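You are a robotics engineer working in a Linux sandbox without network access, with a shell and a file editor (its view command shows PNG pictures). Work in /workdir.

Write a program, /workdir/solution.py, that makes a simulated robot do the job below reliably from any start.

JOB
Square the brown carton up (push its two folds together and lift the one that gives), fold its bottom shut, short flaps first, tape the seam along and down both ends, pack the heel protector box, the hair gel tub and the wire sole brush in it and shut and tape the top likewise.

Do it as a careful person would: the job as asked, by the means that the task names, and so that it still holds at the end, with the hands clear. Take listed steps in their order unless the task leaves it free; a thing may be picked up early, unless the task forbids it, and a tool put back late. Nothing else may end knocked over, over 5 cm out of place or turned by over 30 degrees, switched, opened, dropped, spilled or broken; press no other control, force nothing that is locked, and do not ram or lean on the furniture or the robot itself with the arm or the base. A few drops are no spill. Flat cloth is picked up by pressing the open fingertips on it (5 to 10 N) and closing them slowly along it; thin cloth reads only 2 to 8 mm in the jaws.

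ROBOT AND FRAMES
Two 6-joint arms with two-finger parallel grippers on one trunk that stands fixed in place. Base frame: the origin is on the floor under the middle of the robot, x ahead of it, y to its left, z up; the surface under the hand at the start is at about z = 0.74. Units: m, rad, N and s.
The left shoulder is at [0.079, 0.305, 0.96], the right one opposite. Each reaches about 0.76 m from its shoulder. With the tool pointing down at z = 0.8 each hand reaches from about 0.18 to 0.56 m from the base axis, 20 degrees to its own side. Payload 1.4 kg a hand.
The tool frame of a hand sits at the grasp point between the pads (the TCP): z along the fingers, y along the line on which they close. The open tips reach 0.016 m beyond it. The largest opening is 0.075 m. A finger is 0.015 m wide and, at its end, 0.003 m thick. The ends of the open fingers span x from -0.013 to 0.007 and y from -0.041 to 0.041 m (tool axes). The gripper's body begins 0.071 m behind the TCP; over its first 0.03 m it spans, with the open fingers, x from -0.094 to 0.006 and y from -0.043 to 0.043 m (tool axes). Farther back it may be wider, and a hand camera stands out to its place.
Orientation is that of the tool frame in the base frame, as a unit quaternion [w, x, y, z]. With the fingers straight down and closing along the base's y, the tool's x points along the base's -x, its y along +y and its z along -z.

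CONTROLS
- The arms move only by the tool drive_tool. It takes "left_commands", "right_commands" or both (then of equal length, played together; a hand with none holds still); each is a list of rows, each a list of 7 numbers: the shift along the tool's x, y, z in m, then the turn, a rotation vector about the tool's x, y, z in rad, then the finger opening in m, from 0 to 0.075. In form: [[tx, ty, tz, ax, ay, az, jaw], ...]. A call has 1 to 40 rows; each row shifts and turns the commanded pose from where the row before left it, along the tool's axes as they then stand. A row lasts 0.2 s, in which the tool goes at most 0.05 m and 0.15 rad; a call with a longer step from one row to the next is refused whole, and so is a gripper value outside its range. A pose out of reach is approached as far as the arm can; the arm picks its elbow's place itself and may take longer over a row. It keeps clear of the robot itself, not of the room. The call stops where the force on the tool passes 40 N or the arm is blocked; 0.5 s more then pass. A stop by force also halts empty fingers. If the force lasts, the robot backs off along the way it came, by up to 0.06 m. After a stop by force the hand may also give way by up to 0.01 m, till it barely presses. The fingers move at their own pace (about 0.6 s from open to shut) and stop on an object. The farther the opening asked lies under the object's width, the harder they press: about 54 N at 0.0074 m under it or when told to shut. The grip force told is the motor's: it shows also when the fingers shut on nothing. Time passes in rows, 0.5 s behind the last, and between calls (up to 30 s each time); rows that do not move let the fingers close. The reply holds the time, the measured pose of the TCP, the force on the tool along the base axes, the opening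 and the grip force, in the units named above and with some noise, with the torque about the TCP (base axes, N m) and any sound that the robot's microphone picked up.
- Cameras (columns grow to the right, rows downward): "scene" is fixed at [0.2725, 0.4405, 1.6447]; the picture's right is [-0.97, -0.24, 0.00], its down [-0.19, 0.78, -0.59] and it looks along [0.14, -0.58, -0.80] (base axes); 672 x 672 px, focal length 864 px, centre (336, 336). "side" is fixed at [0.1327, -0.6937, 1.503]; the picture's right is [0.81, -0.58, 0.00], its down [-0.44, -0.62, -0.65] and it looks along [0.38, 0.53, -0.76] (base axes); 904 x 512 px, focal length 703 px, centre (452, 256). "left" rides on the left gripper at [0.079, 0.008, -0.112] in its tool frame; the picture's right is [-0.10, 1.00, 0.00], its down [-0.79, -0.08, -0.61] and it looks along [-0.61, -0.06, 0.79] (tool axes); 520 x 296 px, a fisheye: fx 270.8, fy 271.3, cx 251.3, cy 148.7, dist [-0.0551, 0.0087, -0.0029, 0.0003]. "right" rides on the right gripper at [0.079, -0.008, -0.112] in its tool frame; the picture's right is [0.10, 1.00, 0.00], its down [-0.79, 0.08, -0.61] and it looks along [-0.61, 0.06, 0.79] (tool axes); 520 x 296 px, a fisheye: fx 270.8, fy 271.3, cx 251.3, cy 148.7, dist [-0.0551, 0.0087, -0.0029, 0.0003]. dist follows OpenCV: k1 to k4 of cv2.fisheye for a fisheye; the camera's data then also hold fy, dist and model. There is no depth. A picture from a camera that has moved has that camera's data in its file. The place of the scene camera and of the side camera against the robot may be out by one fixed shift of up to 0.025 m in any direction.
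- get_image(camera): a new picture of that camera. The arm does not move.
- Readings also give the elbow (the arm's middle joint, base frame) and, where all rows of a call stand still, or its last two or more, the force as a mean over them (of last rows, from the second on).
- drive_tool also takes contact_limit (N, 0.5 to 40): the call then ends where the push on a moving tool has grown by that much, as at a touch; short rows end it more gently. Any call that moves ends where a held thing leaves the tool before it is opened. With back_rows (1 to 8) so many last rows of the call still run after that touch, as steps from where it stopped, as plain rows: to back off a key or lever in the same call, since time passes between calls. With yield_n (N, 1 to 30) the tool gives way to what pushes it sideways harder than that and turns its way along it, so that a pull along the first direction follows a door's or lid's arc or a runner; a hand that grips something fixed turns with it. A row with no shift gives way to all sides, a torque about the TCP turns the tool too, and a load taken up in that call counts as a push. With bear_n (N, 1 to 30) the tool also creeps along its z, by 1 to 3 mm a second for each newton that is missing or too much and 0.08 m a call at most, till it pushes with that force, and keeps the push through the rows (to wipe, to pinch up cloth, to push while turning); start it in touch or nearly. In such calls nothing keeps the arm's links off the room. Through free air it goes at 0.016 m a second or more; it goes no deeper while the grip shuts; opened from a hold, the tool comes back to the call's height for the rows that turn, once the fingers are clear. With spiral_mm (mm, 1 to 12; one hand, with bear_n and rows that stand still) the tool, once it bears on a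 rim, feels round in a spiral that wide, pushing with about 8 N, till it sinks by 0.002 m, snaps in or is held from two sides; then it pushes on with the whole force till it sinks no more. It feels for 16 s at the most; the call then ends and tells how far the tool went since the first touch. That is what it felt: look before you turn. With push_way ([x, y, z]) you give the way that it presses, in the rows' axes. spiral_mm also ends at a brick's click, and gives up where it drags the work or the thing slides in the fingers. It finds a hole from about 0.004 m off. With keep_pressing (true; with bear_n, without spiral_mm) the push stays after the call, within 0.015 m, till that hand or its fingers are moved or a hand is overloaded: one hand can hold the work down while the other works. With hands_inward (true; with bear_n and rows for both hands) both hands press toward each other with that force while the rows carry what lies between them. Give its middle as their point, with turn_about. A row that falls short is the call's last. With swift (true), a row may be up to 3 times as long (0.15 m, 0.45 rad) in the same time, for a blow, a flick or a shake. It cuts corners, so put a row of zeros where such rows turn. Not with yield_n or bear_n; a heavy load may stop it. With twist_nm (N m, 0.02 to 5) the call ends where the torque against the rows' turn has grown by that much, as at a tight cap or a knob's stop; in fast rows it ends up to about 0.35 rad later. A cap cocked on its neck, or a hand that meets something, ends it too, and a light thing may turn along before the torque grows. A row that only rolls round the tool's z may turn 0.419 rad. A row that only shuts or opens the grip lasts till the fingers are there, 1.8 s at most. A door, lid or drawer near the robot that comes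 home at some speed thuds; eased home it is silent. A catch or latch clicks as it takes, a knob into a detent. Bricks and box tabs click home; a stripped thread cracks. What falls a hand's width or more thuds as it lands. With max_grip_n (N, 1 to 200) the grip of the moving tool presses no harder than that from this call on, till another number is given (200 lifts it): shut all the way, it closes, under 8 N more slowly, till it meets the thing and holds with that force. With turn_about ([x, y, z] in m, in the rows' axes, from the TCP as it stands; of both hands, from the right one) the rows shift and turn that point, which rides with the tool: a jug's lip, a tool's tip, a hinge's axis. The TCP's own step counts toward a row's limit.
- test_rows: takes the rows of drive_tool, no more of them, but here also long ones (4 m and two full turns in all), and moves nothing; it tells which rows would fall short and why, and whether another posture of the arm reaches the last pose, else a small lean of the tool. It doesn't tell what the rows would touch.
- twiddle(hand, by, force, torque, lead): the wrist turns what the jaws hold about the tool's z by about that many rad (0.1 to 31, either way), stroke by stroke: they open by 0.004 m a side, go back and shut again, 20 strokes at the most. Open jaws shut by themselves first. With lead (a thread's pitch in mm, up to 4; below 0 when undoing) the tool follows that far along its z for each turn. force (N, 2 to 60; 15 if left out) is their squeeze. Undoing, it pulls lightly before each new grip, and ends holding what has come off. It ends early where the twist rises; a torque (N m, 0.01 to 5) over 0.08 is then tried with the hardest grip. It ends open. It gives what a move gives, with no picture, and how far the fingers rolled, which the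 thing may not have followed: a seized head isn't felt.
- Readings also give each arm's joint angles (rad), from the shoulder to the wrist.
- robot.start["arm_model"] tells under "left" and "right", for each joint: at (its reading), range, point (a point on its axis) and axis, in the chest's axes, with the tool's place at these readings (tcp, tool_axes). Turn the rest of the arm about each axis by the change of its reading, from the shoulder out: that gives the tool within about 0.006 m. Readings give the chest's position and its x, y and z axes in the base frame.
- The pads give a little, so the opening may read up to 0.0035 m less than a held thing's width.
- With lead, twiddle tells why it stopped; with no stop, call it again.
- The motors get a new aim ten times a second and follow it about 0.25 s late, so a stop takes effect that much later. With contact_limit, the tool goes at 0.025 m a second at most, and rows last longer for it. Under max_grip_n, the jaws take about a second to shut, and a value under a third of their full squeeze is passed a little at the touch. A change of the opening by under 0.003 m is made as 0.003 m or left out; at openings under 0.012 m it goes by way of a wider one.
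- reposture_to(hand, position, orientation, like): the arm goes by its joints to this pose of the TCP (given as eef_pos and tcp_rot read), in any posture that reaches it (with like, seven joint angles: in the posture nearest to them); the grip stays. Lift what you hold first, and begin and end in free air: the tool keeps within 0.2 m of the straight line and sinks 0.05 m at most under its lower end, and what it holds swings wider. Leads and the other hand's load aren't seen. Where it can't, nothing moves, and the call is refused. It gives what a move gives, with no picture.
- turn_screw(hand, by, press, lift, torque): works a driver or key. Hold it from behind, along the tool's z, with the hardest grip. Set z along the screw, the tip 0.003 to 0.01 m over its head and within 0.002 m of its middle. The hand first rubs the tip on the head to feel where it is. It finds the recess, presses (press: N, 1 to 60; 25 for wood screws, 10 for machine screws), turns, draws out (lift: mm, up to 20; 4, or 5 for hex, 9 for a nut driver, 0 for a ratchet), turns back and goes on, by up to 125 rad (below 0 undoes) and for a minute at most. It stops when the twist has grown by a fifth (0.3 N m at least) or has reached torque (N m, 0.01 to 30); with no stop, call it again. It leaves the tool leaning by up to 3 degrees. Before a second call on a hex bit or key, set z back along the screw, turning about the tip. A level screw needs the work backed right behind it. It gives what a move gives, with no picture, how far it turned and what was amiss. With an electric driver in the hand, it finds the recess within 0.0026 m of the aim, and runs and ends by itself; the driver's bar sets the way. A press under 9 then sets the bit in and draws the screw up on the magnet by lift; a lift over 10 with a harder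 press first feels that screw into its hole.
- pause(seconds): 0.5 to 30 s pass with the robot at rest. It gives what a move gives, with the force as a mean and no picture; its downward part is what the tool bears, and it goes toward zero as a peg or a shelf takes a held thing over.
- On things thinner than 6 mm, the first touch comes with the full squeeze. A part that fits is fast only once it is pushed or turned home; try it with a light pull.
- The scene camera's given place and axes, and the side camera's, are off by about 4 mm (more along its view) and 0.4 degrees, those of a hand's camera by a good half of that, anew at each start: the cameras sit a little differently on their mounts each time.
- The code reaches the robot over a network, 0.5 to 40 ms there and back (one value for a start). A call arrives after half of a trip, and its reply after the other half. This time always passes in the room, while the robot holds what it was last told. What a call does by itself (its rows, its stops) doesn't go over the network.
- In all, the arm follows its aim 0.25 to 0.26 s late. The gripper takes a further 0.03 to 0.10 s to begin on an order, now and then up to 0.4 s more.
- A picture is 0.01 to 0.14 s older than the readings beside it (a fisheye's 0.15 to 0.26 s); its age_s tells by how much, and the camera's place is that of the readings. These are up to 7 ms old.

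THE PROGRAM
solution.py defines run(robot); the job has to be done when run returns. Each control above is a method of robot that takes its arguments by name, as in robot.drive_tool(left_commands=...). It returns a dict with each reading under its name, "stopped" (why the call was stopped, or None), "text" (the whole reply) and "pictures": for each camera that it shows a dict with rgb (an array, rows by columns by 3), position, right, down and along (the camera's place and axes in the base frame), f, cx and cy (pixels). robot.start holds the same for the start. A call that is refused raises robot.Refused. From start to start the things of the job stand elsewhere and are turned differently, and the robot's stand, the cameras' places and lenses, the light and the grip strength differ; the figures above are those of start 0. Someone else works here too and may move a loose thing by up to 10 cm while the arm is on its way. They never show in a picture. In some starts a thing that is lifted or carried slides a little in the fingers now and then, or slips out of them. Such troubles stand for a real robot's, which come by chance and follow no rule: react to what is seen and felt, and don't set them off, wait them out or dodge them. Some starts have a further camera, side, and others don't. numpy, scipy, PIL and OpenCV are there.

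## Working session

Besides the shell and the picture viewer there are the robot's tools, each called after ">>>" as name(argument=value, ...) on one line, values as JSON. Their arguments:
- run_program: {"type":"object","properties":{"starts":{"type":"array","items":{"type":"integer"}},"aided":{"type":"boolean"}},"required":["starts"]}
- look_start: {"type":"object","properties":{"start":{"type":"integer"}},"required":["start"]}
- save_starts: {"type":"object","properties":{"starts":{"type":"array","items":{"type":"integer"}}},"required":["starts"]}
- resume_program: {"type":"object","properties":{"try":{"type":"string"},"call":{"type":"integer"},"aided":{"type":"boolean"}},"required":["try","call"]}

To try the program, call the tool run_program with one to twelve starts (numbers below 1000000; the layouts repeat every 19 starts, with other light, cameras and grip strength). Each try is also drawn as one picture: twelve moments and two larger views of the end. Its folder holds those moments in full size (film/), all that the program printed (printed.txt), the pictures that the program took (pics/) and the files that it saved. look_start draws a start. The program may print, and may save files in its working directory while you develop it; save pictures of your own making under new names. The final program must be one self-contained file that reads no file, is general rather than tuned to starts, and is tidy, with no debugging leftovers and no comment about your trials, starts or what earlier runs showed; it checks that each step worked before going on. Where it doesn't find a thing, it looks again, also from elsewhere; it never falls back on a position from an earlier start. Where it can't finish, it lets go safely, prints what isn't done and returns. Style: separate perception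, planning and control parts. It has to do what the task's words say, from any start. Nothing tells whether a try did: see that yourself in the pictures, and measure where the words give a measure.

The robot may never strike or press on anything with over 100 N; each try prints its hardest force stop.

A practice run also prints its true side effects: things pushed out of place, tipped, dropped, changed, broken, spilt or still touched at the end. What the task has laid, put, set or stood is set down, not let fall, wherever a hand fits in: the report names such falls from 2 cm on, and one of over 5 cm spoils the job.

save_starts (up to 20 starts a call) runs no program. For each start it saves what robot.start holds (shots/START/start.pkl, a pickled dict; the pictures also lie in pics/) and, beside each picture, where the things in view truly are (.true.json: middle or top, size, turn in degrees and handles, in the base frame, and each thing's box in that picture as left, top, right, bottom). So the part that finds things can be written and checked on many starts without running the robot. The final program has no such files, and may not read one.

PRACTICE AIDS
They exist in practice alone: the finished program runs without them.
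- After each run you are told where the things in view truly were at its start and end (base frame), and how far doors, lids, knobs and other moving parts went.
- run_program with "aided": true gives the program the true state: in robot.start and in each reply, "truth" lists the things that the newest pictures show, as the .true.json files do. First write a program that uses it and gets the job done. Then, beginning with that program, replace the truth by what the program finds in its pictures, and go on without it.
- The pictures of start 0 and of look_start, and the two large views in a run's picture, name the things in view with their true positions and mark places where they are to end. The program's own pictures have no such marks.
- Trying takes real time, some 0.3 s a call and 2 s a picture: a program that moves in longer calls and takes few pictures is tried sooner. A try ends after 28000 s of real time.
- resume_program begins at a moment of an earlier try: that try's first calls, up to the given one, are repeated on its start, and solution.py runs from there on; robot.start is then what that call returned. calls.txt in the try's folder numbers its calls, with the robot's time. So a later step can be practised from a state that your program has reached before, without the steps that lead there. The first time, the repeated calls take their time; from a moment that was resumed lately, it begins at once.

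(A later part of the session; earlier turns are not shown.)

```bash
cd /workdir && cat src/d1_steps.py | tail -n +261; cat src/e0_run.txt
```

```text
        rig.grip(left, 0.016)
        rig.move(left, roll[10], speed=0.08)

    def fold_right_flap(self):
        """Fold the right flap in and keep it down with the near flap."""
        left, right, rig = self.left, self.right, self.rig
        roll = self.take_long_flap(NEAR)
        self.glance(self.carton.folded({NEAR: 0}))
        tuck = plan_tuck(right, self.carton, self.eye.blocks(), left.claim(), left.claim(roll[3:], 0.016))
        self.approach({right: tuck}, SHUT)
        rig.move(right, tuck[1], speed=0.1)
        self.work_in(right, tuck[1:9], roll[2])
        self.eye.expect(self.carton.folded({RIGHT: 85 * DEG}))
        self.roll_long_flap(NEAR, roll)
        right.trim = np.zeros(6)
        rig.move(right, tuck[-1], speed=0.12)
        self.inspect(self.carton, left)
        SHOW('trapped')

    def fold_long_flap(self, side):
        self.roll_long_flap(side, self.take_long_flap(side))
        self.inspect(self.carton, self.left)
        SHOW('rolled')

    def shut(self):
        """Do what is next at the open end of the standing carton."""
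        for name in filter(self.eye.packed, FALLEN):
            self.eye.forget(name)
        if 1 in self.carton.taped and self.tape_is_on() and not self.torn:
            self.sealed += 1
            return
        angles = self.carton.flaps[1] / DEG
        if angles[LEFT] < 70 and angles[NEAR] < 20:
            self.crease_left_flap()
        elif angles[RIGHT] < 70:
            self.fold_right_flap()
        elif min(angles[NEAR], angles[FAR]) < 29:
            self.fold_long_flap(NEAR if angles[NEAR] < 29 else FAR)
        else:
            self.tape()

    # ----- the tape

    def plan_gun(self, grips, goal=None):
        space = around(self.eye.blocks(but=("gun",)), self.carton, claim=self.waiting(self.right))
        frame = self.eye.frame("gun")
        return plan_transfer(self.right, grips, frame, frame if goal is None else goal, space, OPEN)

    def gun_at(self, place):
        return self.eye.knows("gun") and amiss(self.eye.frame("gun"), place) < 0.04

    def move_gun(self, goal):
        if not self.eye.knows("gun") or self.eye.lost("gun"):
            self.find("gun")
        self.put(self.right, self.take(self.right, Gun, lambda: self.plan_gun(Gun.CARRYING, goal))[3:])

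    def clamp(self):
        """Hold both long flaps down with the left hand."""
        left, rig = self.left, self.rig
        path = self.reach("carton", lambda: {left: plan_clamp(left, self.carton, self.eye.blocks())}, OPEN)[left]
        for stage, (_, jaw) in zip(path[1:], CLAMPING[1:]):
            rig.creep({left: [stage]}, most=22, jaws={left: [OPEN if 1 in self.carton.taped else jaw]}, near=0.004, tries=2, strain=LIGHT_STRAIN)
        firmly = (path[-1][0], -Z * 4)
        rig.move(left, firmly, firmly, firmly, path[-1], strain=LIGHT_STRAIN)
        self.glance(self.carton.folded(dict.fromkeys(range(4), 90 * DEG)))
        SHOW('clamp')
        if not self.carton.shut:
            raise Trouble("the long flaps are not held down")

    def draw_gun(self, moments):
        """Lead the roller through some moments, and correct the hold by where the last of them was felt."""
        right, load = self.right, self.bear(self.right)
        right.point = apply(load.hold, Gun.ROLLER)
        for stage in plan_taping(self.carton, load.hold, moments):
            self.rig.creep({right: [stage]}, most=10, tries=2, speed=0.05)
        if right.push.any():
            way = unit(right.push)
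            short = way * (way @ (apply(right.aim, right.point) - apply(right.pose, right.point)))
            DBG('felt', I(short, 1000))
            load.hold = inverse(right.pose) @ shifted(right.pose @ load.hold, short)

    def cut_tape(self):
        """Tip the gun till its blade is heard to cut."""
        right, load = self.right, self.bear(self.right)
        right.point = apply(load.hold, Gun.ROLLER)
        for stage in plan_taping(self.carton, load.hold, CUTTING):
            if self.rig.sounds[-1:] != ["snap"]:
                self.rig.creep({right: [stage]}, tries=1, speed=0.05)
        if self.rig.sounds[-1:] != ["snap"]:
            raise Trouble("the tape is not cut")

    def tape(self):
        """Run the gun up one end, along the seam and down the other end. The left hand holds the carton at both ends."""
        left, right, rig = self.left, self.right, self.rig
        if not self.eye.knows("gun") or self.eye.lost("gun") or not self.plan_gun(Gun.TAPING):
            return self.move_gun(GUN_PLACE)
        if not can_tape(right, self.carton, inverse(Gun.TAPING[0])) or not plan_clamp(left, self.carton, self.eye.blocks()):
            raise OutOfReach("the carton cannot be taped where it stands")
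        self.take(right, Gun, lambda: self.plan_gun(Gun.TAPING))
        self.clamp()
        self.approach({right: plan_taping(self.carton, self.bear(right).hold, UP_AND_ON)}, None)
        self.bear(right, look=True)
        self.torn, rig.sounds = True, []
        self.draw_gun(UP_AND_ON)
        left.trim, u = np.zeros(6), self.carton.frame[:3, 0]
        rig.move(left, shifted(left.pose, Z * 0.03 - u * 0.03), shifted(left.pose, Z * 0.06 - u * 0.1), speed=0.1)
        self.park(left)
        self.draw_gun(ALONG)
        self.glance(self.carton.with_tape())
        self.draw_gun(OVER)
        claim = right.claim(plan_taping(self.carton, self.loads[right].hold, OVER[-1:] + DOWN + CUTTING[:-1]), Gun.girth)
        steady = self.approach({left: plan_steady(left, self.carton, self.eye.blocks(), claim)}, SHUT)[left]
        rig.creep({left: steady[1:]}, tries=2)
        self.draw_gun(DOWN[:-1])
        self.torn = "snap" in rig.sounds
        self.draw_gun(DOWN[-1:])
        self.cut_tape()
        right.trim = left.trim = np.zeros(6)
        rig.move(right, shifted(right.aim, -u * 0.03), speed=0.06)
        rig.move(left, steady[0], speed=0.1)
        self.park(left)
        self.put(right)
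        SHOW('taped')

    def tape_is_on(self):
        """Whether the tape is seen to lie along the seam and down both ends."""
        self.inspect(self.carton, self.right)
        tints = [self.eye.tint(frame) for frame in self.carton.way_of_tape()]
        if any(tint < TAPE_TINT for tint in tints[:3] if tint is not None):
            DBG('tints', tints)
            self.inspect(self.carton.without_tape(), self.left)
            return False
        for leg, arm in zip((-2, -1), self.rig.arms):
            frame = self.carton.way_of_tape()[leg]
            if (tints[leg] or 0) < TAPE_TINT:
                self.view(arm, frame[:3, 3], wall=frame[:3, 2])
                tints[leg] = self.eye.tint(self.carton.way_of_tape()[leg])
        DBG('tints', [t and round(float(t), 2) for t in tints])
        return all(tint >= TAPE_TINT for tint in tints if tint is not None)

    # ----- the goods

    def packed(self, name):
        return self.eye.packed(name) and (name in self.stowed or self.eye.seen(name))

    def plan_fetch(self, good):
        space = around(self.eye.blocks(but=(good.name, "board")), self.carton, claim=self.waiting(self.right), floors=[self.eye.board])
        return plan_fetch(self.right, good, self.eye.frame(good.name), space)

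    def relay(self, good):
        """Put a good down where the right hand can take it as it has to."""
        eye = self.eye

        def plan(giver):
            return plan_relay(giver, self.right, good, eye.frame(good.name), eye.board, eye.blocks(but=(good.name, "board")), self.carton)

        arm, _ = first_plan(((arm, plan(arm)) for arm in self.rig.arms), "no hand can take the " + good.name)
        self.put(arm, self.take(arm, good, partial(plan, arm))[3:])
        DBG('relayed', good.name, I(eye.frame(good.name)[:3, 3], 1000))

    def find_good(self, name):
        """Look for a good on the table and, if it is nowhere there, for a glimpse of it in the carton."""
        try:
            self.find(name)
        except Trouble:
            self.view(self.right, self.carton.frame[:3, 3])
            if not self.eye.glimpse(name):
                raise
            self.stowed.add(name)

    def stow(self, good):
        """Lower the good in the right hand to its slot in the carton, till it is borne."""
        right, rig = self.right, self.rig
        stow = self.reach("carton", lambda: {right: plan_stow(right, self.carton, good)}, None)[right]
        self.bear(right, look=True)
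        rig.creep({right: stow[1:4]}, most=6, tries=2, near=0.003)
        for stage in stow[4:]:
            rig.move(right, stage, speed=0.05)
            if right.lag[2] < -0.007 or "leant" in rig.reply["text"]:
                rig.move(right, shifted(right.aim, -Z * min(0, right.lag[2] + 0.002)))
                break
        DBG('release', I(apply(inverse(self.carton.frame), apply(right.pose, TIP)), 1000), I(right.lag, 1000))
        self.release(right, right.width + 0.014)
        self.stowed.add(good.name)
        rig.move(right, *stow[3::-1], speed=0.08)
        right.trim = np.zeros(6)

    def pack(self, name):
        if not self.eye.knows(name) or self.eye.lost(name) or self.eye.packed(name):
            return self.find_good(name)
        good = self.eye.kind(name)
        if not plan_stow(self.right, self.carton, good):
            raise OutOfReach("the hand does not get into the carton")
        if not self.plan_fetch(good):
            return self.relay(good)
        self.take(self.right, good, lambda: self.plan_fetch(good))
        self.stow(good)
        self.inspect(self.carton, self.right)
        GOOD(good)

    # ----- the whole

    def tasks(self):
        """Each part of the job: its words, the test of whether it is done, the step that brings it on, and how often at most."""
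        yield "finding the things", lambda: self.surveyed, self.survey, 2
        yield "laying the tape gun ready", partial(self.gun_at, GUN_PLACE), partial(self.move_gun, GUN_PLACE), 4
        yield "squaring the carton up", lambda: abs(self.carton.skew) < 25 * DEG, self.square_up, 12
        yield "shutting and taping the bottom", lambda: self.sealed == 1, partial(self.in_place, self.shut), 16
        yield "turning the carton over", lambda: -1 in self.carton.taped and self.carton.frame[2, 2] > 0.7, self.turn_over, 12
        for good in GOODS:
            yield "packing the " + good.name, partial(self.packed, good.name), partial(self.in_place, partial(self.pack, good.name)), 10
        yield "shutting and taping the top", lambda: self.sealed == 2, partial(self.in_place, self.shut), 16
        yield "putting the tape gun back", lambda: self.gun_at(self.homes["gun"]), lambda: self.move_gun(self.homes["gun"]), 3

    def do(self):
        """Work through the job and leave the hands clear. Returns the words of the parts that are not done."""
        left_over = list(self.tasks())
        del left_over[:SKIP()]
        while left_over and self.achieve(*left_over[0][1:]):
            print("Done:", left_over.pop(0)[0])
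            PASSED()
        try:
            self.let_go()
        except Trouble as trouble:
            print("The hands could not be parked:", trouble)
        return [task[0] for task in left_over]


def run(robot):
    try:
        left_over = Job(rig := Rig(robot), Eye(rig)).do()
    except robot.Refused as refusal:
        left_over = ["the rest of the job, for the robot refused a call: %s" % refusal]
    print("Not done: " + "; ".join(left_over) if left_over else "The job is done.")
```

```bash
cd /workdir && cat src/d0_hands.py
```

```text
# =============================================================================
# Control: what all steps are made of
# =============================================================================

# Each hand waits clear of the other one's work, with its camera toward the carton.
PARKS = {"left": pose((0.33, 0.3, 1.04), hand(-0.9, 0.6)), "right": pose((0.28, -0.55, 0.99), hand(0.35, 0.75))}
LOOKOUTS = vec((0.42, -0.2), (0.44, 0.14), (0.44, -0.55), (0.6, -0.6), (0.33, -0.65), (0.58, -0.1), (0.58, 0.2), (0.33, 0.2), (0.45, 0.42))


def part(paths, first, last=None):
    return {arm: path[first:last] for arm, path in paths.items()}


class Load:
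    """A thing in a hand: its frame in the hand's, and the stages by which it was taken."""

    def __init__(self, kind, hold, path):
        self.kind, self.hold, self.path = kind, hold, path


class Hands:
    """Both arms, guided by the eye."""

    def __init__(self, rig, eye):
        self.rig, self.eye = rig, eye
        self.left, self.right = rig.arms
        self.loads, self.homes = {}, {}  # what each hand holds, and where each thing was first taken from

    @property
    def carton(self):
        return self.eye.carton

    def solids(self):
        return [TABLE_TOP, *TRUNK, *self.eye.blocks(), *(self.carton.blocks() if self.carton else ())]

    def waiting(self, arm):
        """The claim of the other arm while it waits."""
        other = self.rig.other(arm)
        return other.claim([(PARKS[other.side], NO_FORCE)], OPEN)

    # ----- looking

    def park(self, *arms):
        for arm in arms or self.rig.arms:
            if gap(arm.aim, PARKS[arm.side])[0] > 0.015:
                self.rig.travel(arm, PARKS[arm.side], self.solids(), OPEN)

    def view(self, arm, target, sought=(), wall=None):
        """Look at a point with that hand's camera from close by, once the other hand is out of the way."""
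        other = self.rig.other(arm)
        self.park(other)
        path = plan_lookout(arm, target, self.solids(), other.claim(), wall)
        self.rig.travel(arm, path[0][0] if path else PARKS[arm.side], self.solids(), OPEN)
        self.eye.look(sought=sought)

    def find(self, name, arm=None):
        """Look for a thing where it should be, and then from elsewhere."""
        eye, spots = self.eye, [vec(*spot, TABLE) for spot in LOOKOUTS]
        first = eye.whereabouts(name)
        if first is not None:
            spots = [first] + sorted(spots, key=lambda spot: math.dist(spot, first))
        for spot in spots:
            self.view(arm or (self.left if spot[1] > -0.05 else self.right), spot, [name])
            if eye.seen(name):
                return
            if eye.lost(name) and name != "carton":
                eye.forget(name)
            arm = None
        raise Trouble("the %s is not found" % name)

    def inspect(self, expected, arm):
        """See what a step has made of the carton."""
        self.eye.expect(expected)
        self.find("carton", arm)

    def glance(self, expected):
        """Look at the carton with the hands where they are."""
        self.eye.expect(expected)
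        self.eye.look()

    # ----- getting to a thing

    def approach(self, paths, *jaws):
        """Bring the hands to the first stages of their paths."""
        if not paths or not all(paths.values()):
            raise OutOfReach("the hands cannot get there")
        for (arm, path), jaw in reversed(list(zip(paths.items(), jaws))):
            self.rig.travel(arm, path[0][0], self.solids(), jaw)
        for arm in paths:
            self.rig.settle(arm)
        return paths

    def reach(self, name, plan, *jaws):
        """Approach the paths that plan() gives, look from there, and plan again if the thing is not where it was."""
        for _ in range(4):
            before, paths = self.eye.frame(name), self.approach(plan(), *jaws)
            self.eye.look([arm.side for arm in paths])
            if self.eye.lost(name):
                break
            moved = amiss(before, self.eye.frame(name))
            if moved < 0.015:
                return paths if moved < 0.004 else self.approach(plan(), *jaws)
        raise Trouble("the %s is not where it was" % name)

    def pinch(self, *arms):
        """Shut the fingers on flaps."""
        self.rig.follow({}, dict.fromkeys(arms, SHUT), max_grip_n=FULL_GRIP)
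        if not all(0.0012 < arm.width < 0.006 for arm in arms):
            raise Trouble("the fingers missed a flap")

    # ----- taking and leaving

    def take(self, arm, kind, plan):
        """Grip a thing and lift it by the first three stages of the path that plan() gives; returns all of that path."""
        rig = self.rig
        self.park(rig.other(arm))
        path = self.reach(kind.name, lambda: {arm: plan()}, kind.jaw)[arm]
        if self.eye.kind(kind.name) is not kind:
            raise Trouble("the %s lies in another way" % kind.name)
        rig.move(arm, path[1], speed=0.08)
        rig.settle(arm)
        rig.grip(arm, SHUT, max_grip_n=kind.squeeze)
        DBG('took', kind.name, arm.width)
        if abs(arm.width - kind.girth) > 0.008 + 0.005 * kind.fallen:
            raise Trouble("the fingers missed the " + kind.name)
        self.homes.setdefault(kind.name, self.eye.frame(kind.name))
        self.loads[arm] = Load(kind, inverse(arm.pose) @ self.eye.forget(kind.name), path[:3])
        self.bear(arm)
        rig.move(arm, path[2], speed=0.08)
        self.bear(arm)
        return path

    def bear(self, arm, look=False):
        """Make sure that a hand still has its load, if need be see how that sits, and return it."""
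        load = self.loads[arm]
        hold = self.eye.see_held(load.kind, arm, load.hold) if look else None
        if arm.width < load.kind.girth / 2:
            raise Trouble("the %s has slipped out" % load.kind.name)
        if look: DBG('held', None if hold is None else (I((inverse(load.hold) @ hold)[:3, 3], 1000), I(rotvec((inverse(load.hold) @ hold)[:3, :3]) / DEG)))
        load.hold = load.hold if hold is None else hold
        arm.carry(placed(load.hold, load.kind.balls), load.kind.weight, apply(load.hold, load.kind.heavy_at))
        return load

    def release(self, arm, jaw):
        """Open the fingers and note where the load is left."""
        load = self.loads.pop(arm)
        arm.carry()
        self.eye.set_down(load.kind, arm.pose @ load.hold)
        self.rig.grip(arm, jaw)

    def put(self, arm, path=None):
        """Set the load down by the stages of taking it somewhere, or else where it came from."""
        rig, load = self.rig, self.bear(arm)
        back, there, lifted = path or load.path
        rig.travel(arm, lifted[0], self.solids(), speed=0.18)
        self.bear(arm)
        rig.settle(arm)
        rig.move(arm, there, speed=0.06)
        arm.carry()
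        rig.move(arm, (there[0], -Z * 2), speed=0.06)
        rig.move(arm, there)
        self.release(arm, load.kind.jaw)
        rig.move(arm, back, speed=0.1)
        self.eye.look([arm.side])

    def withdraw(self, arm):
        """Ease off and draw a hand out of what it was doing."""
        arm.relax()
        self.rig.move(arm, arm.pose, speed=0.1)
        if arm not in self.loads and arm.jaw < arm.width - 0.001:
            self.rig.grip(arm, arm.width + 0.016)
        path = plan_withdrawal(arm, Obstacles(self.solids(), self.rig.other(arm).claim()))
        if path:
            self.rig.move(arm, *path, speed=0.08)

    def let_go(self):
        """Put down what the hands hold and park them."""
        self.rig.rest(1.0)
        for arm, load in list(self.loads.items()):
            if arm.width < load.kind.girth / 2:
                self.eye.drop(self.loads.pop(arm).kind.name, arm.pose[:3, 3])
                arm.carry()
        for arm in self.rig.arms:
            if gap(arm.pose, PARKS[arm.side])[0] > 0.03:
                self.withdraw(arm)
        for arm in list(self.loads):
            self.park(self.rig.other(arm))
            self.put(arm)
        self.park()

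    def achieve(self, done, step, tries):
        """Repeat a step till it is seen to have worked; after a mishap, let go and find the carton first."""
        upset = False
        for tried in range(tries + 1):
            try:
                if upset:
                    self.let_go()
                    if self.carton:
                        self.inspect(self.carton, self.right)
                    SHOW('again')
                    MARK()
                if done():
                    return True
                upset = False
                if tried < tries:
                    step()
                    MARK()
            except Trouble as trouble:
                print("A step did not work:", trouble)
                WHERE(trouble)
                upset = True
        return False
```

```bash
cd /workdir && cat src/c_control.py; cat src/b3_belief.py
```

```text
# =============================================================================
# Control
# =============================================================================

ROW_TIME, MAX_ROWS = 0.2, 40
STIFFNESS = vec(80, 80, 80, 10, 10, 10)  # N m per rad, from the shoulder to the wrist
LEVERS = vec(0.5, 0.5, 0.35, 0.25, 0.19, 0.06)  # about how far the fingertips are from each joint's axis
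FINGERTIP = vec(0, 0, 0.016)
NO_FORCE = np.zeros(3)
# An arm that ends a call much farther from its command counts as blocked: in a firm push, and in a light one.
MAX_STRAIN, LIGHT_STRAIN = 0.114, 0.085


class Trouble(Exception):
    """A step that did not work."""


class OutOfReach(Trouble):
    """A step that cannot be done where the thing now is."""


class Arm:
    """One arm: its model, its last reading, its true pose by that, the pose aimed at and the pose that it was told for it."""

    def __init__(self, side, reading, model):
        self.side = side
        self.flaws = Flaws(Kinematics(model[side], np.array(reading["chest position"])))
        self.body = Body(self.flaws.nominal)
        self.kin = self.body.kin = self.flaws.kin
        self.carry()
        self.read(reading)
        self.aim, self.told, self.adrift = self.pose, self.reading, False
        self.push = NO_FORCE  # the force that the working point of the tool is to exert
        self.trim = np.zeros(6)  # what is added to the joints against friction and unforeseen loads
        self.jaw = OPEN if self.width > OPEN - 0.003 else self.width

    def read(self, reading):
        w, x, y, z = reading[self.side + "_tcp_rot"]
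        self.reading = pose(reading[self.side + "_eef_pos"], Rotation.from_quat([x, y, z, w]).as_matrix())
        self.force = np.array(reading.get(self.side + "_mean force", reading[self.side + "_ft_force"]))
        self.moment = np.array(reading[self.side + "_moment"])
        self.width = reading[self.side + "_grip_width"]
        self.q = np.array(reading[self.side + "_joint angles"])[[0, 1, 3, 4, 5, 6]]
        self.stance = self.q, self.kin.burden(self.q, self.weight_at, self.weight)
        self.pose = self.flaws.true(self.reading, *self.stance)

    def calibrate(self, flaws):
        """Take a better guess at the arm's flaws; the arm itself stays where it is."""
        before, self.flaws, self.kin, self.body.kin = self.pose, flaws, flaws.kin, flaws.kin
        self.pose = flaws.true(self.reading, *self.stance)
        self.aim = self.pose @ inverse(before) @ self.aim

    def carry(self, cargo=np.zeros((0, 4)), weight=0.0, weight_at=np.zeros(3)):
        """Note what the hand holds: its balls, its weight and where that acts."""
        self.cargo, self.weight, self.weight_at, self.point = cargo, weight, weight_at, FINGERTIP

    def relax(self):
        """Aim at where the hand is."""
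        self.aim, self.push, self.trim = self.pose, NO_FORCE, np.zeros(6)

    @property
    def lag(self):
        """From where the working point is to where it is aimed, leaving out the way in which it pushes."""
        lag = apply(self.aim, self.point) - apply(self.pose, self.point)
        return lag - self.push * (self.push @ lag) / max(self.push @ self.push, 1e-9)

    def give(self, T, push):
        """The posture at a pose, and how far its soft joints give way under the load and the push."""
        q = self.kin.joints(T)
        torque = sum((force[..., None, :] @ self.kin.jacobian(q, apply(T, point))[..., :3, :])[..., 0, :]
                     for point, force in ((self.point, push), (self.weight_at, Z * self.weight)))
        return q, torque / STIFFNESS

    def loaded(self, T, push, strain=MAX_STRAIN):
        """The pose to tell so that the soft arm stands at T while it bears its load and pushes."""
        q, give = self.give(T, push)
        behind = (T if gap(T, self.pose)[0] < 0.04 else self.aim)[:3, 3] - self.pose[:3, 3]
        motors = q - self.flaws.sag * self.kin.burden(q, self.weight_at, self.weight)
        shares = np.arange(25, -1, -1)[:, None] / 25
        told = self.flaws.nominal.forward(motors + shares * (give + self.trim)) @ inverse(self.kin.forward(q)) @ T
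        bearable = np.linalg.norm(told[:, :3, 3] - told[-1, :3, 3] + behind, axis=1) < strain
        return told[bearable.argmax() if bearable.any() else -1]

    def retrim(self, most, gain=0.8):
        """Make up for what the arm trails behind its aim, with about so many newtons at most."""
        limit = most * LEVERS / STIFFNESS
        wanted = shifted(self.aim, apply(self.pose, self.point) + self.lag - apply(self.aim, self.point))
        self.trim = np.clip(self.trim + gain * (self.kin.joints(wanted) - self.kin.joints(self.pose)), -limit, limit)

    def margin(self, T, push=NO_FORCE):
        """How far (rad) the arm stays from its limits at a pose, and at the pose that it is told for that."""
        q, give = self.give(T, push)
        return np.minimum(self.kin.margin(T), self.kin.slack(q + give))

    def held(self, jaw=None):
        """The balls that ride on the tool: its cargo, then the hand."""
        return np.vstack([self.cargo, self.body.hand(max(self.jaw, self.width) if jaw is None else jaw)])

    def claim(self, path=None, jaw=None):
        """The room that the arm takes from the other one along a path: truly, and as the robot reckons it."""
        held, stances = self.held(jaw), [self.give(*stage) for stage in path or [(self.aim, self.push)]]
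        return np.hstack([(self.body.balls(q, held), self.body.reckoned(q + give, held)) for q, give in stances])


class Rig:
    """The robot, driven by tool poses in the base frame. A stage is a pose, or a pose and a push."""

    def __init__(self, robot, model=None):
        self.robot = robot
        self.left, self.right = self.arms = [Arm(s, robot.start, model or robot.start["arm_model"]) for s in SIDES]
        self.reply, self.sounds = robot.start, []

    def note(self, reply):
        """Take in a reply: its readings and the sounds that it tells of."""
        self.reply = reply
        self.sounds += re.findall(r"\w+", " ".join(re.findall(r"heard:(.*)", reply["text"])))
        for arm in self.arms:
            arm.read(reply)
        return reply

    def follow(self, paths, jaws=None, speed=0.15, spin=0.6, strain=MAX_STRAIN, **options):
        """Lead the arms through their lists of stages, in step. Returns why it stopped just short of the end, or None."""
        jaws, paths = jaws or {}, dict(paths)
        for a in self.arms:
            if a.adrift:
                self._take_over(a)
                paths.setdefault(a, [(a.aim, a.push)])
        arms = [a for a in self.arms if a in paths or a in jaws]
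        steps = {a: [(a.aim, a.push, a.told)] for a in arms}
        stages = max([len(p) for p in paths.values()] + [1])
        for i in range(stages):
            goals, most = {}, strain if i == stages - 1 else MAX_STRAIN
            for a in arms:
                stage = paths[a][min(i, len(paths[a]) - 1)] if a in paths else (a.aim, a.push)
                aim, push = stage if isinstance(stage, tuple) else (stage, NO_FORCE)
                goals[a] = (aim, push, a.loaded(aim, push, most) if a in paths else a.told)
            gaps = [gap(steps[a][-1][2], goals[a][2]) for a in arms]
            count = max(1, *(math.ceil(max(d / speed, r / spin) / ROW_TIME - 1e-6) for d, r in gaps))
            for a in arms:
                start, goal = steps[a][-1], goals[a]
                steps[a] += [(blend(start[0], goal[0], s), (1 - s) * start[1] + s * goal[1], blend(start[2], goal[2], s))
                             for s in np.arange(1, count + 1) / count]
        for a in arms:
            a.jaw = float(np.clip(jaws.get(a, a.jaw), SHUT, OPEN))
        for first in range(0, len(steps[arms[0]]) - 1, MAX_ROWS):
            parts = {a: steps[a][first:first + MAX_ROWS + 1] for a in arms}
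            rows = {a.side + "_commands": [self._row(A[2], B[2], a.jaw) for A, B in zip(p, p[1:])]
                    for a, p in parts.items()}
            reply = self.note(self.robot.drive_tool(**rows, **options))
            stopped = reply["stopped"] or ("out of reach" if "out of reach" in reply["text"] else None)
            for a in arms:
                a.aim, a.push, a.told = steps[a][-1] if stopped else parts[a][-1]
            if stopped:
                for a in self.arms if reply["stopped"] else arms:
                    a.trim, a.adrift = a.trim / 2, True
                if "force" in stopped or max(gap(a.pose, a.aim)[0] for a in arms) > 0.035:
                    for a in self.arms:
                        a.relax()
                    raise Trouble(stopped)
                return stopped
        return None

    def _take_over(self, arm):
        """After a stop the robot's command for the arm is not known; give it a new one where the arm stands."""
        x, y, z, w = Rotation.from_matrix(arm.reading[:3, :3]).as_quat()
        arm.told, arm.adrift = arm.reading, False
        try:
            self.note(self.robot.reposture_to(hand=arm.side, position=arm.told[:3, 3].tolist(), orientation=[w, x, y, z],
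                                              like=np.insert(arm.q, 2, 0.0).tolist()))
        except self.robot.Refused as refusal:
            print("The %s arm keeps the command that it was stopped with: %s" % (arm.side, refusal))

    @staticmethod
    def _row(A, B, jaw):
        step = inverse(A) @ B
        return [float(v) for v in (*step[:3, 3], *rotvec(step[:3, :3]), jaw)]

    def move(self, arm, *path, jaw=None, **options):
        return self.follow({arm: list(path)}, {} if jaw is None else {arm: jaw}, **options)

    def other(self, arm):
        return self.right if arm is self.left else self.left

    def travel(self, arm, goal, blocks, jaw=None, speed=0.24):
        """Take an arm through free air to a pose, round the blocks and the other arm."""
        arm.trim = np.zeros(6)
        held = arm.held(None if jaw is None else max(jaw, arm.width))
        ends, claim = arm.kin.joints(np.array([arm.aim, goal])), self.other(arm).claim()
        route = (find_route(arm.body, held, Obstacles([*blocks, background(arm.body.balls(ends, held))], claim), *ends)
                 or find_route(arm.body, held, Obstacles(blocks, claim), *ends))
        if route is None:
            raise Trouble("the %s arm has no free way" % arm.side)
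        path = []
        for a, b in zip(route, route[1:]):
            count = max(1, math.ceil(np.abs(b - a).max() / 0.02))
            path += [arm.kin.forward(a + (b - a) * k / count) for k in range(1, count + 1)]
        rows = [arm.aim]
        for T, ahead in zip(path, path[1:]):
            far, turn = gap(rows[-1], ahead)
            if max(far / speed, turn / 0.7) > 0.9 * ROW_TIME:
                rows.append(T)
        self.move(arm, *rows[1:], goal, jaw=jaw, speed=speed, spin=0.7)

    def creep(self, paths, most=10.0, jaws=None, near=0.005, tries=3, speed=0.06, **options):
        """Lead the arms through their stages, catching up at each, so that they keep to the way against resistance."""
        for i in range(max(len(p) for p in paths.values())):
            lags = dict.fromkeys(paths, np.inf)
            for _ in range(tries):
                stopped = self.follow({a: [p[min(i, len(p) - 1)]] for a, p in paths.items()},
                                      {a: j[i] for a, j in (jaws or {}).items()}, speed=speed, **options)
                if stopped:
                    return stopped
                for a in paths:
                    stuck = np.linalg.norm(a.lag) > max(0.7 * lags[a], 0.01)
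                    a.retrim(most, 2.0 if stuck else 0.8)
                    lags[a] = np.linalg.norm(a.lag)
                if max(lags.values()) < near:
                    break
        return None

    def settle(self, arm, rounds=2):
        """Take out what the soft arm trails behind its aim in free air."""
        for _ in range(rounds):
            if max(np.multiply(gap(arm.pose, arm.aim), (1, 0.1))) < 0.002:
                break
            arm.retrim(8.0)
            self.move(arm, arm.aim)

    def grip(self, arm, jaw, **options):
        return self.follow({}, {arm: jaw}, **options)

    def rest(self, seconds=0.5):
        self.note(self.robot.pause(seconds=seconds))


class Flaws:
    """How far an arm and its camera truly are from what its motors read.

    The numbers are the offsets of the six joints, the error of the fingertips in a middling posture, the tilt of the
    whole arm, how much two wrist joints sag for each N m, and a shift and a turn of the camera on the hand.
    """

    EXPECTED = np.concatenate([vec(-0.4, 0.3, 0, 0, 0, 0) * DEG, (0, 0, 0), (0, -0.015), (0.009, 0.017), np.zeros(6)])
    SPREAD = np.concatenate([vec(0.5, 0.7, 0.6, 3.5, 2.5, 2.8) * DEG, [0.003] * 3, (0.006, 0.01), (0.003, 0.005), [0.002] * 3, [0.005] * 3])

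    def __init__(self, nominal, numbers=EXPECTED, middling=None):
        if middling is None:
            q = nominal.joints(pose((0.4, nominal.base[1], 0.85), hand()))
            middling = q, nominal.forward(q)[:3, 3], nominal.burden(q)
        self.nominal, self.numbers, self.middling = nominal, numbers, middling
        offsets, error, tilt, sag, camera = np.split(numbers, (6, 9, 11, 13))
        self.sag, self.camera = vec(0, 0.001, 0.0005, *sag, 0), nudged(np.eye(4), camera)
        q, place, burden = middling
        stand = pose(R=rot((*tilt, 0)))
        self.kin = nominal.mended(shifted(stand, place + error - (stand @ nominal.forward(q + offsets + self.sag * burden))[:3, 3]), offsets)

    def nudged(self, change):
        return Flaws(self.nominal, self.numbers + change, self.middling)

    def true(self, T, q, burden):
        """Where a frame on the hand truly is, if it is read at T in a stance: the joints' angles and their burden."""
        return self.kin.forward(q + self.sag * burden) @ inverse(self.nominal.forward(q)) @ T


class Belief:
    """The best guess at each camera and each thing, by name, and one covariance for all of their numbers."""

    def __init__(self):
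        self.guesses, self.spans, self.covariance = {}, {}, np.zeros((0, 0))

    def without(self, name):
        other = Belief()
        for key, guess in self.guesses.items():
            if key != name:
                other.guesses[key] = guess
                first = sum(map(len, other.spans.values()))
                other.spans[key] = first + np.arange(len(self.spans[key]))
        kept = np.concatenate([self.spans[key] for key in other.spans] + [np.zeros(0, int)])
        other.covariance = self.covariance[np.ix_(kept, kept)]
        return other

    def with_(self, name, guess, spread):
        """The belief with a fresh guess, whose numbers may be off by about so much."""
        other = self.without(name)
        other.guesses[name], other.spans[name] = guess, len(other.covariance) + np.arange(len(spread))
        other.covariance = linalg.block_diag(other.covariance, np.diag(np.square(spread)))
        return other

    def loosened(self, name, spread):
        other = self.without(None)
        other.covariance[other.spans[name], other.spans[name]] += np.square(spread)
        return other

    def nudged(self, change):
        other = copy.copy(self)
        other.guesses = {name: guess.nudged(change[self.spans[name]]) for name, guess in self.guesses.items()}
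        return other

    def pinned(self, name, number, change, doubt):
        """The belief once it is known, but for a doubt, by how much one number has to change."""
        column = self.covariance[:, self.spans[name][number]]
        gain = column / (column[self.spans[name][number]] + doubt ** 2)
        other = self.nudged(gain * change)
        other.covariance = self.covariance - np.outer(gain, column)
        return other

    def spread(self, name):
        return np.sqrt(np.diag(self.covariance)[self.spans[name]])

    def things(self):
        return {name: guess for name, guess in self.guesses.items() if name not in CAMERAS}


SIDES = ("left", "right")
CAMERAS = ("scene", "side", *SIDES)


def camera_pose(guess, view):
    return guess.frame if view.stance is None else guess.true(view.told, *view.stance) @ guess.camera


def frames_of(thing):
    return np.array([block.frame for block in thing.blocks()])


def twists(frames, guess, count):
    """For each of the frames of a guess, six rows: how it shifts and turns about the origin with each of its numbers."""
    moves = np.stack([frames(guess.nudged(1e-5 * step)) for step in np.eye(count)], -3) @ inverse(frames(guess))[..., None, :, :]
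    return np.swapaxes(moves[..., (0, 1, 2, 2, 0, 1), (3, 3, 3, 1, 2, 0)], -1, -2) / 1e-5


class Fit:
    """A belief, changed so that the edges of its things fall on the edges in some views.

    Each view gets six more numbers for the play of its camera. The change to start from may be given.
    """

    PLAY = vec(*[0.0003] * 3, *[0.0005] * 3), vec(*[0.0012] * 3, *[0.0035] * 3)  # of a fixed camera and of one on a hand

    def __init__(self, prior, views, reaches=(24, 10, 5), change=None):
        self.prior, self.views, count = prior, views, len(prior.covariance)
        plays = [np.diag(self.PLAY[view.stance is not None] ** 2) for view in views]
        root = np.linalg.cholesky(linalg.block_diag(prior.covariance, *plays) + 1e-14 * np.eye(count + 6 * len(views)))
        self.change, self.owners, self.names = np.zeros(len(root)) if change is None else change, [], []
        surprise, information, self.found = self.change, np.eye(len(root)), np.zeros(0)
        for reach in reaches if prior.things() else ():
            slopes, offsets, weights = self._trace(reach)
            surprise, information, self.found = self._solve(slopes @ root, offsets, weights, np.linalg.solve(root, self.change), reach)
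            self.change = root @ surprise
        self.belief = self.place_cameras()
        self.belief.covariance = root[:count] @ np.linalg.solve(information, root[:count].T)
        self.score = (self.found - 0.25).sum() - 0.5 * surprise @ surprise

    def place_cameras(self):
        belief = self.prior.nudged(self.change)
        for view, play in zip(self.views, self.change[len(belief.covariance):].reshape(-1, 6)):
            view.pose = nudged(camera_pose(belief.guesses[view.name], view), play)
        return belief

    def _trace(self, reach):
        """All edge points: their pixels for each number, and the offsets and weights of the edges near them."""
        belief = self.place_cameras()
        blocks, self.names, moves = [], [], []
        for name, thing in belief.things().items():
            own = thing.blocks()
            blocks += own
            self.names += [name] * len(own)
            moves.append(np.zeros((len(own), 6, len(self.change))))
            moves[-1][..., belief.spans[name]] = twists(frames_of, thing, len(belief.spans[name]))
        scenery, moves, slopes = Scenery(blocks), np.concatenate(moves), []
        self.traces = [Trace(view, scenery, reach) for view in self.views]
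        for i, (view, trace) in enumerate(zip(self.views, self.traces)):
            span, camera = belief.spans[view.name], np.zeros(moves.shape[1:])
            camera[:, span] = twists(lambda guess: camera_pose(guess, view), belief.guesses[view.name], len(span))
            camera[:, len(belief.covariance) + 6 * i + np.arange(6)] = twists(lambda thing: thing.frame, Thing(None, view.pose), 6)
            slopes.append((np.hstack([trace.slopes, np.cross(trace.points, trace.slopes)])[:, None] @ (moves - camera)[trace.owners])[:, 0])
        self.owners = np.concatenate([trace.owners for trace in self.traces])
        return np.vstack(slopes), np.vstack([t.offsets for t in self.traces]), np.vstack([t.weights for t in self.traces])

    @staticmethod
    def _solve(slopes, offsets, weights, surprise, reach):
        """Draw each point to the edges near it, first to all within its doubt and at last only to the nearest."""
        offsets = offsets + (slopes @ surprise)[:, None]
        doubt = np.minimum((slopes * slopes).sum(1), (0.6 * reach) ** 2)
        for _ in range(round(2.5 * math.log2(reach))):
            near = weights * np.exp(-0.5 * (offsets - (slopes @ surprise)[:, None]) ** 2 / (0.64 + doubt[:, None]))
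            total = near.sum(1) + 1e-12
            pulls = slopes.T * (total / (total + 0.08) / (4 + 0.5 * doubt))
            information = pulls @ slopes + np.eye(len(surprise))
            surprise = np.linalg.solve(information, pulls @ ((near * offsets).sum(1) / total))
            doubt = doubt / 2
        found = (weights * np.exp(-0.5 * (offsets - (slopes @ surprise)[:, None]) ** 2 / 1.44)).sum(1)
        return surprise, information, np.minimum(found, 1)

    def support(self, name, blocks=slice(None)):
        """How well the pictures show a thing's edges (0 to 1), and at how many points they should."""
        found = self.found[np.isin(self.owners, np.flatnonzero(np.array(self.names) == name)[blocks])]
        return found.sum() / max(len(found), 1), len(found)


CELL = 0.004
GROUND = np.stack(np.meshgrid(np.arange(0.08, 0.84, CELL), np.arange(-0.9, 0.64, CELL), indexing="ij"), -1)


def painted_cells(view, region, points, paints, others):
    """For points over a region of the ground's cells: whether the view shows them past the other blocks, and how like each paint."""
    shown = view.shows(points)
    if others:
        sight = points[shown] - view.place
        shown[shown] = Scenery(others).cast(view.place, unit(sight))[0] > np.linalg.norm(sight, axis=1) + 0.004
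    pixels, visible = np.zeros(GROUND.shape), np.zeros(region.shape)
    pixels[region], visible[region] = view.project(points), shown
    colours = view.colours(pixels)
    likes = {paint: likeness(colours, paint) for paint in paints}
    if SLATE in likes and (likes[SLATE] * visible).max() > 0.5:
        bright = colours.sum(-1)
        likes[SLATE] *= np.clip(4 - 4 * bright / np.median(bright[likes[SLATE] * visible > 0.5]), 0, 1)
    return visible, likes


def likely_places(thing, views, others, count, near=None):
    """The thing moved to the places on its level where its paints are seen best, apart from those of the other blocks.

    Where it is tall, a cell of the ground counts for it only if the paint is seen both high and low over that cell.
    """
    scenery = Scenery(thing.blocks())
    corners = apply(scenery.frames, Scenery.CORNERS * scenery.halves[:, None]).reshape(-1, 3)
    middle = vec(*thing.frame[:2, 3], (corners[:, 2].min() + corners[:, 2].max()) / 2)
    steps = CELL * np.arange(-1, 1.001, 1 / math.ceil(np.linalg.norm((corners - middle)[:, :2], axis=1).max() / CELL + 6))
    steps *= (len(steps) - 1) / 2
    plan = np.stack(np.meshgrid(steps, steps, [-8.0], indexing="ij"), -1).reshape(-1, 3)
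    scenery.back *= (scenery.halves / (scenery.halves + CELL / 2))[:, :, None]
    which = scenery.cast(middle + 8 * Z, unit(plan))[1].reshape(len(steps), -1)
    body = ndimage.binary_fill_holes(which >= 0)
    paints = np.where(body, scenery.paints[np.maximum(which, 0)], -1)
    ring = ndimage.binary_dilation(body, iterations=5) & ~ndimage.binary_dilation(body)
    patterns = {paint: np.float32((paints == paint) / body.sum() - 0.7 * (paints == paint).sum() / body.sum() * ring / ring.sum())
                for paint in np.unique(paints[paints > PLAIN])}

    region = np.ones(GROUND.shape[:2], bool) if near is None else np.linalg.norm(GROUND - near[0], axis=-1) < near[1] + steps[-1]
    points = np.column_stack([GROUND[region], np.full(region.sum(), middle[2])])
    tall = np.ptp(corners[:, 2]) / 2
    evidence, seen = dict.fromkeys(patterns, 0.0), 0.3
    for view in views:
        levels = [painted_cells(view, region, points + Z * h, patterns, others) for h in ((0.008 - tall, tall - 0.008) if tall > 0.035 else (0,))]
        visible = np.prod([shown for shown, _ in levels], 0)
        seen = seen + visible
        for paint in patterns:
            evidence[paint] += visible * (np.min([likes[paint] for _, likes in levels], 0) - 0.35)

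    yaws, centre = np.arange(0, 360, 8), ((len(steps) - 1) / 2,) * 2
    scores = np.array([sum(cv2.filter2D(np.float32(evidence[paint] / seen), -1, cv2.warpAffine(
        pattern, cv2.getRotationMatrix2D(centre, float(yaw), 1), pattern.shape), borderType=cv2.BORDER_CONSTANT)
        for paint, pattern in patterns.items()) for yaw in yaws])
    if near is not None:
        scores[:, np.linalg.norm(GROUND - near[0], axis=-1) > near[1]] = -1
    places = []
    while len(places) < count and scores.max() > 0.08:
        k, i, j = np.unravel_index(scores.argmax(), scores.shape)
        places.append(thing.moved(shifted(turn_about(middle, Z * yaws[k] * DEG) @ thing.frame, (*(GROUND[i, j] - middle[:2]), 0))))
        scores[np.abs(wrap((yaws - yaws[k]) * DEG)) < 0.6, max(i - 8, 0):i + 9, max(j - 8, 0):j + 9] = -1
    return places
```

```bash
cd /workdir && cat src/b4_eye.py; cat tools/final.py | head -50
```

```text
def spread_of(thing, shift, turn):
    """By how much the numbers of a thing at rest may be off, if its place is known so well."""
    if not isinstance(thing, Carton):
        return vec(shift, shift, *((0.006, 0.1, 0.1) if thing.kind.fallen else (0.003, 0.01, 0.01)), turn)
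    if thing.flat:
        return vec(shift, shift, 0.0005, 0.003, 0.003, turn, *[0.01] * 9)
    loose = {-1: 0.03 if thing.upright else 0.1, 1: 0.08 if thing.shut else 0.12}
    flaps = np.repeat([0.002 if end in thing.taped else loose[end] for end in (-1, 1)], 4)
    return vec(shift, shift, 0.0015, 0.015, 0.015, turn, 0.03 if thing.taped else 0.12, *flaps)


class Eye:
    """Looks, and keeps a belief about the things on the table and about the robot's own flaws."""

    NAMES = ("carton", *(kind.name for kind in (Gun, *GOODS, Board)))
    ENOUGH, FAIR = 25, 0.36  # a thing is seen with so many points of its edges in view, and so much support for them
    FAINT = {TUB.name: 0.26, BRUSH.name: 0.26}  # what is glossy or rounded is only missed with less support than this

    def __init__(self, rig):
        self.rig, self.belief, self.fit, self.last_seen = rig, Belief(), None, None
        self.kinds = {kind.name: [kind] for kind in (Gun, *GOODS, Board)}  # the ways in which each thing may lie
        self.hints = {}  # where to look first for the things that are forgotten
        for arm in rig.arms:
            self.belief = self.belief.with_(arm.side, arm.flaws, Flaws.SPREAD)
        self.fixed = [name for name in rig.robot.start["pictures"] if name not in SIDES]
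        for name in self.fixed:
            camera = Thing(None, View(rig.robot.start["pictures"][name], name).told)
            self.belief = self.belief.with_(name, camera, [0.012] * 3 + [0.007] * 3)

    @property
    def carton(self):
        return self.belief.guesses.get("carton")

    @property
    def board(self):
        """The board as a block; far below the table while it is not found."""
        return self.belief.guesses.get("board", Thing(Board, pose())).hull()[0]

    def knows(self, name):
        return name in self.belief.guesses

    def frame(self, name):
        return self.belief.guesses[name].frame

    def kind(self, name):
        return self.belief.guesses[name].kind

    def whereabouts(self, name):
        """Where a thing is, or else where it was last; None if it has never been seen."""
        return self.frame(name)[:3, 3] if self.knows(name) else self.hints.get(name)

    def packed(self, name):
        return self.knows(name) and self.knows("carton") and self.carton.upright and self.carton.holds(self.frame(name)[:3, 3])

    def blocks(self, but=()):
        """All that stands on the table besides the carton, as plain blocks."""
        return [BACKGROUND] + [block for name, thing in self.belief.things().items() if name not in ("carton", *but) and not self.packed(name)
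                               for block in thing.hull()]

    def expect(self, carton):
        self.belief = self.belief.with_("carton", carton, spread_of(carton, 0.015, 0.12))

    def forget(self, name):
        """Forget a thing that is taken or gone; returns where it lay."""
        frame, self.belief = self.frame(name), self.belief.without(name)
        self.hints[name] = frame[:3, 3]
        return frame

    def set_down(self, kind, frame):
        """Expect a thing that has left a hand to lie level, right under that place."""
        thing = Thing(kind, pose((*frame[:2, 3], kind.level), rot(Z * yaw_of(frame))))
        self.belief = self.belief.with_(kind.name, thing, spread_of(thing, 0.008, 0.1))

    def drop(self, name, point):
        """Note that a thing has fallen from near a point, and may lie in any way."""
        self.kinds[name], self.hints[name] = FALLEN.get(name, self.kinds[name]), vec(*point[:2], TABLE)

    def see_held(self, kind, arm, hold):
        """The frame of a held thing in the hand's, as the pictures show it; None if they do not."""
        self.belief = self.belief.with_(kind.name, Thing(kind, arm.pose @ hold), [0.005] * 3 + [0.06] * 3)
        self.look(held=kind.name)
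        frame = self.forget(kind.name)
        return inverse(arm.pose) @ frame if self.seen(kind.name) else None

    def glimpse(self, name):
        """Whether at least the paint of a good is seen inside of the open carton; it is then taken to lie there."""
        shape = Thing(self.kinds[name][0], pose(Z * (TABLE + 0.02)))
        for place in likely_places(shape, self.fit.views, self.carton.blocks(), 1, (self.carton.frame[:2, 3], 0.08)):
            self.belief = self.belief.with_(name, place, spread_of(place, 0.015, 0.12))
        return self.packed(name)

    def seen(self, name, fit=None):
        support, count = (fit or self.fit).support(name)
        return count >= self.ENOUGH and support >= self.FAIR

    def lost(self, name, fit=None):
        support, count = (fit or self.fit).support(name)
        return count >= self.ENOUGH and support < self.FAINT.get(name, self.FAIR)

    def tint(self, frame):
        """How much deeper in colour the carton is at a frame's origin than to either side of it; None if no picture shows that."""
        points = apply(frame, np.array([(x, y, 0) for y in (-0.052, 0.052, -0.006, 0.006) for x in (-0.008, 0, 0.008)]))
        scenery, tints = Scenery([block for thing in self.belief.things().values() for block in thing.blocks()]), []
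        for view in self.fit.views:
            sight = points - view.place
            shown = view.shows(points) & (scenery.cast(view.place, unit(sight))[0] > np.linalg.norm(sight, axis=1) - 0.006)
            shown = shown.reshape(4, 3).all(1)
            if shown[:2].any() and shown[2:].all() and unit(sight[-1]) @ frame[:3, 2] < -0.25:
                logs = np.log(view.colours(view.project(points.reshape(4, 3, 3))) + 8).mean(1)
                tint = logs[:, 0] - logs[:, 2]
                tints.append(tint[2:].min() - tint[:2][shown[:2]].min())
        return max(tints, default=None)

    def look(self, hands=SIDES, sought=(), held=None):
        """Take pictures, follow up all that they show and search them for the things sought."""
        self.rig.rest()
        self.digest([self._view(name, held is None) for name in (*self.fixed, *hands)], sought, held)
        for arm in self.rig.arms:
            arm.calibrate(self.belief.guesses[arm.side])

    def _view(self, name, cargo_hides):
        own = next((arm for arm in self.rig.arms if arm.side == name), None)
        view = View(self.rig.robot.get_image(camera=name)["pictures"][name], name, own and own.stance)
        for arm in self.rig.arms:
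            balls = arm.body.balls(arm.q, arm.body.hand(arm.width))[:9 if arm is own else None] + (0, 0, 0, 0.008)
            view.balls = np.vstack([view.balls, balls, placed(arm.pose, arm.cargo if cargo_hides else [])])
        if own:
            view.mask_hand(own.reading, own.width)
        return view

    def digest(self, views, sought=(), held=None):
        prior = self.belief
        for name in prior.things():
            prior = prior.loosened(name, np.pad((0.002, 0.002, 0, 0, 0, 0.015), (0, len(prior.spans[name]) - 6)))
        fit = self._first_fit(prior, views)
        for name, thing in prior.things().items():
            if name == "carton":
                fit = self._follow_carton(fit, thing)
            elif name != held and self._doubted(name, fit):
                fit = self._seek(fit, name, self._shapes(name) if thing.kind.fallen else [thing], (thing.frame[:2, 3], 0.14))
        for name in sought:
            goods = [fit.belief.guesses[good.name].frame[:2, 3] for good in GOODS if good.name in fit.belief.guesses]
            if name not in prior.guesses and (name != "board" or goods):
                fit = self._seek(fit, name, self._shapes(name), (np.mean(goods, 0), 0.12) if name == "board" else None)
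        if "carton" in fit.belief.guesses and fit.belief.guesses["carton"].flat:
            fit = self._try_half_turn(fit)
        self.belief, self.fit = fit.belief, fit
        if self.seen("carton"):
            self.last_seen = self.carton
        for name in self.belief.things():
            if name not in ("carton", held) and not self.packed(name) and not self.kind(name).fallen:
                self._put_on_support(name)

    def _doubted(self, name, fit):
        """Whether a thing is in view but shows so poorly that it may lie elsewhere, or after a fall in another way."""
        support, count = fit.support(name)
        return count >= self.ENOUGH and support < (0.6 if self.kind(name).fallen and not self.packed(name) else 0.45)

    def _shapes(self, name):
        """A thing that is sought, in each of the ways in which it may lie."""
        if name == "carton":
            return [Carton.lying(0.4, 0, 0, 88 * DEG)]
        return [Thing(kind, pose((0.4, 0, kind.level))) for kind in self.kinds[name]]

    @staticmethod
    def _first_fit(prior, views):
        """The fit of what is known; where a wrist's offsets are still in doubt, the best of several."""
        doubtful = [number for view in views if view.stance for number in prior.spans[view.name][3:6]
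                    if prior.covariance[number, number] > (1.5 * DEG) ** 2]
        if not doubtful:
            return Fit(prior, views)
        steps = np.eye(len(prior.covariance) + 6 * len(views))[doubtful] * 4 * DEG
        return max((Fit(prior, views, (40, 20, 10, 5), step) for step in (0 * steps[0], *steps, *-steps)), key=lambda fit: fit.score)

    def _follow_carton(self, fit, expected):
        """The fit with the carton as expected, or else as it was before, or else in any way in which it may have fallen."""
        fit = self._try_flaps(fit)
        for shapes, distance in (([expected, self.last_seen or expected], 0.12), (expected.ways_to_rest(), 0.25)):
            support, count = fit.support("carton")
            if support > (0.4 if expected.shut else 0.48) or count < self.ENOUGH:
                break
            found = self._seek(fit, "carton", shapes, (expected.frame[:2, 3], distance))
            fit = fit if found is fit else self._try_flaps(found)
        return fit

    def _seek(self, fit, name, shapes, near=None):
        """The fit with a thing put where it is seen best, in one of the ways in which it may lie."""
        others = [block for key, thing in fit.belief.things().items() if key not in (name, "board") for block in thing.blocks()]
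        fit.place_cameras()
        return self._try_places(fit, name, [place for shape in shapes for place in likely_places(shape, fit.views, others, 4, near)])

    def _try_places(self, fit, name, places):
        """The best of the fit and those with a thing at other places."""
        known, change, tries = fit.prior.without(name), np.delete(fit.change, fit.prior.spans.get(name, [])), []
        for place in places:
            spread = spread_of(place, 0.015, 0.12)
            tries.append(Fit(known.with_(name, place, spread), fit.views, (16, 8, 5), np.insert(change, len(known.covariance), 0 * spread)))
        DBG2('seek', name, [(round(t.score), np.round(t.support(name), 2).tolist()) for t in tries], round(fit.score))
        return max([fit] + [attempt for attempt in tries if self.seen(name, attempt)], key=lambda attempt: attempt.score)

    def _try_half_turn(self, fit):
        """The fit with the flat carton the other way round, if that is clearly better. Only its slits tell the two ways apart."""
        sheet = fit.belief.guesses["carton"]
        other = self._try_places(fit, "carton", [sheet.moved(turn_about(sheet.frame[:3, 3], Z * math.pi) @ sheet.frame)])
        return other if other.score > fit.score + 8 else fit

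    def _try_flaps(self, fit):
        """The fit with other angles for the flaps at the carton's open end, where these show better.

        A flap whose edges are found is only tried upright, and so is a short one beside a long one that is folded, unless
        it is trapped under that. A flap that is down shows less well.
        """
        for side in (NEAR, FAR, LEFT, RIGHT):
            carton, angles = fit.prior.guesses["carton"], fit.belief.guesses["carton"].flaps[1] / DEG
            if fit.support("carton", [3 * side + 2])[0] > 0.5:
                others = [5] * int(angles[side] > 60)
            else:
                others = (5, 85) if side in (LEFT, RIGHT) and angles[[NEAR, FAR]].max() > 25 else range(-21, 100, 13)
            if carton.flat or 1 in carton.taped or not others:
                continue
            change, tries = fit.change.copy(), []
            change[fit.prior.spans["carton"][11 + side]] = 0
            for angle in others:
                prior = fit.prior.loosened("carton", 0.1 * np.eye(15)[11 + side])
                prior.guesses["carton"] = carton.folded({side: angle * DEG})
                tries.append(Fit(prior, fit.views, (6,), change))
            best = max(tries, key=lambda attempt: attempt.score)
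            best = Fit(best.prior, fit.views, (8, 5), best.change)
            DBG2('flap', side, round(fit.belief.guesses["carton"].flaps[1][side] / DEG), np.round(fit.support("carton", [3 * side + 2]), 2), '>', round(best.belief.guesses["carton"].flaps[1][side] / DEG), np.round(best.support("carton", [3 * side + 2]), 2), round(best.score - fit.score))
            angle, (support, count) = best.belief.guesses["carton"].flaps[1][side] / DEG, best.support("carton", [3 * side + 2])
            if best.score > fit.score + 10 and angle < 105 and count >= self.ENOUGH and support > np.interp(angle, (50, 75), (0.53, 0.38)):
                fit = best
        return fit

    def _put_on_support(self, name):
        """Use that a thing lies level, on the table or on the board."""
        frame, board = self.frame(name), self.board
        inside = (board.half - np.abs(apply(inverse(board.frame), frame[:3, 3])))[:2].min() if self.knows("board") else 0
        level = self.kind(name).level if name in ("gun", "board") else TABLE + 2 * board.half[2] * (inside > 0)
        if name in ("gun", "board") or abs(inside) > 0.01:
            for number, change in zip((2, 3, 4), (level - frame[2, 3], frame[1, 2], -frame[0, 2])):
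                self.belief = self.belief.pinned(name, number, change, 0.001 if number == 2 else 0.005)
"""builds the dev-free program: final.py [out]"""
import glob,re,sys,py_compile
s=''.join(open(f).read() for f in sorted(glob.glob('/workdir/src/[a-d]*_*.py')))+open('/workdir/src/e0_run.txt').read()
out=[]
for l in s.split('\n'):
    t=l.strip()
    if re.match(r'(if look: )?(DBG2?|SHOW|MARK|GOOD|WHERE|PASSED|ROLLER)\(',t) or t.startswith(('arm.note =','places[-1].rating')) or 'SKIP()' in t: continue
    out.append(l)
f=sys.argv[1] if len(sys.argv)>1 else '/workdir/solution.py'
open(f,'w').write('\n'.join(out)); py_compile.compile(f,doraise=True)
print(f,len(out),'lines; longest',max(map(len,out)))
```

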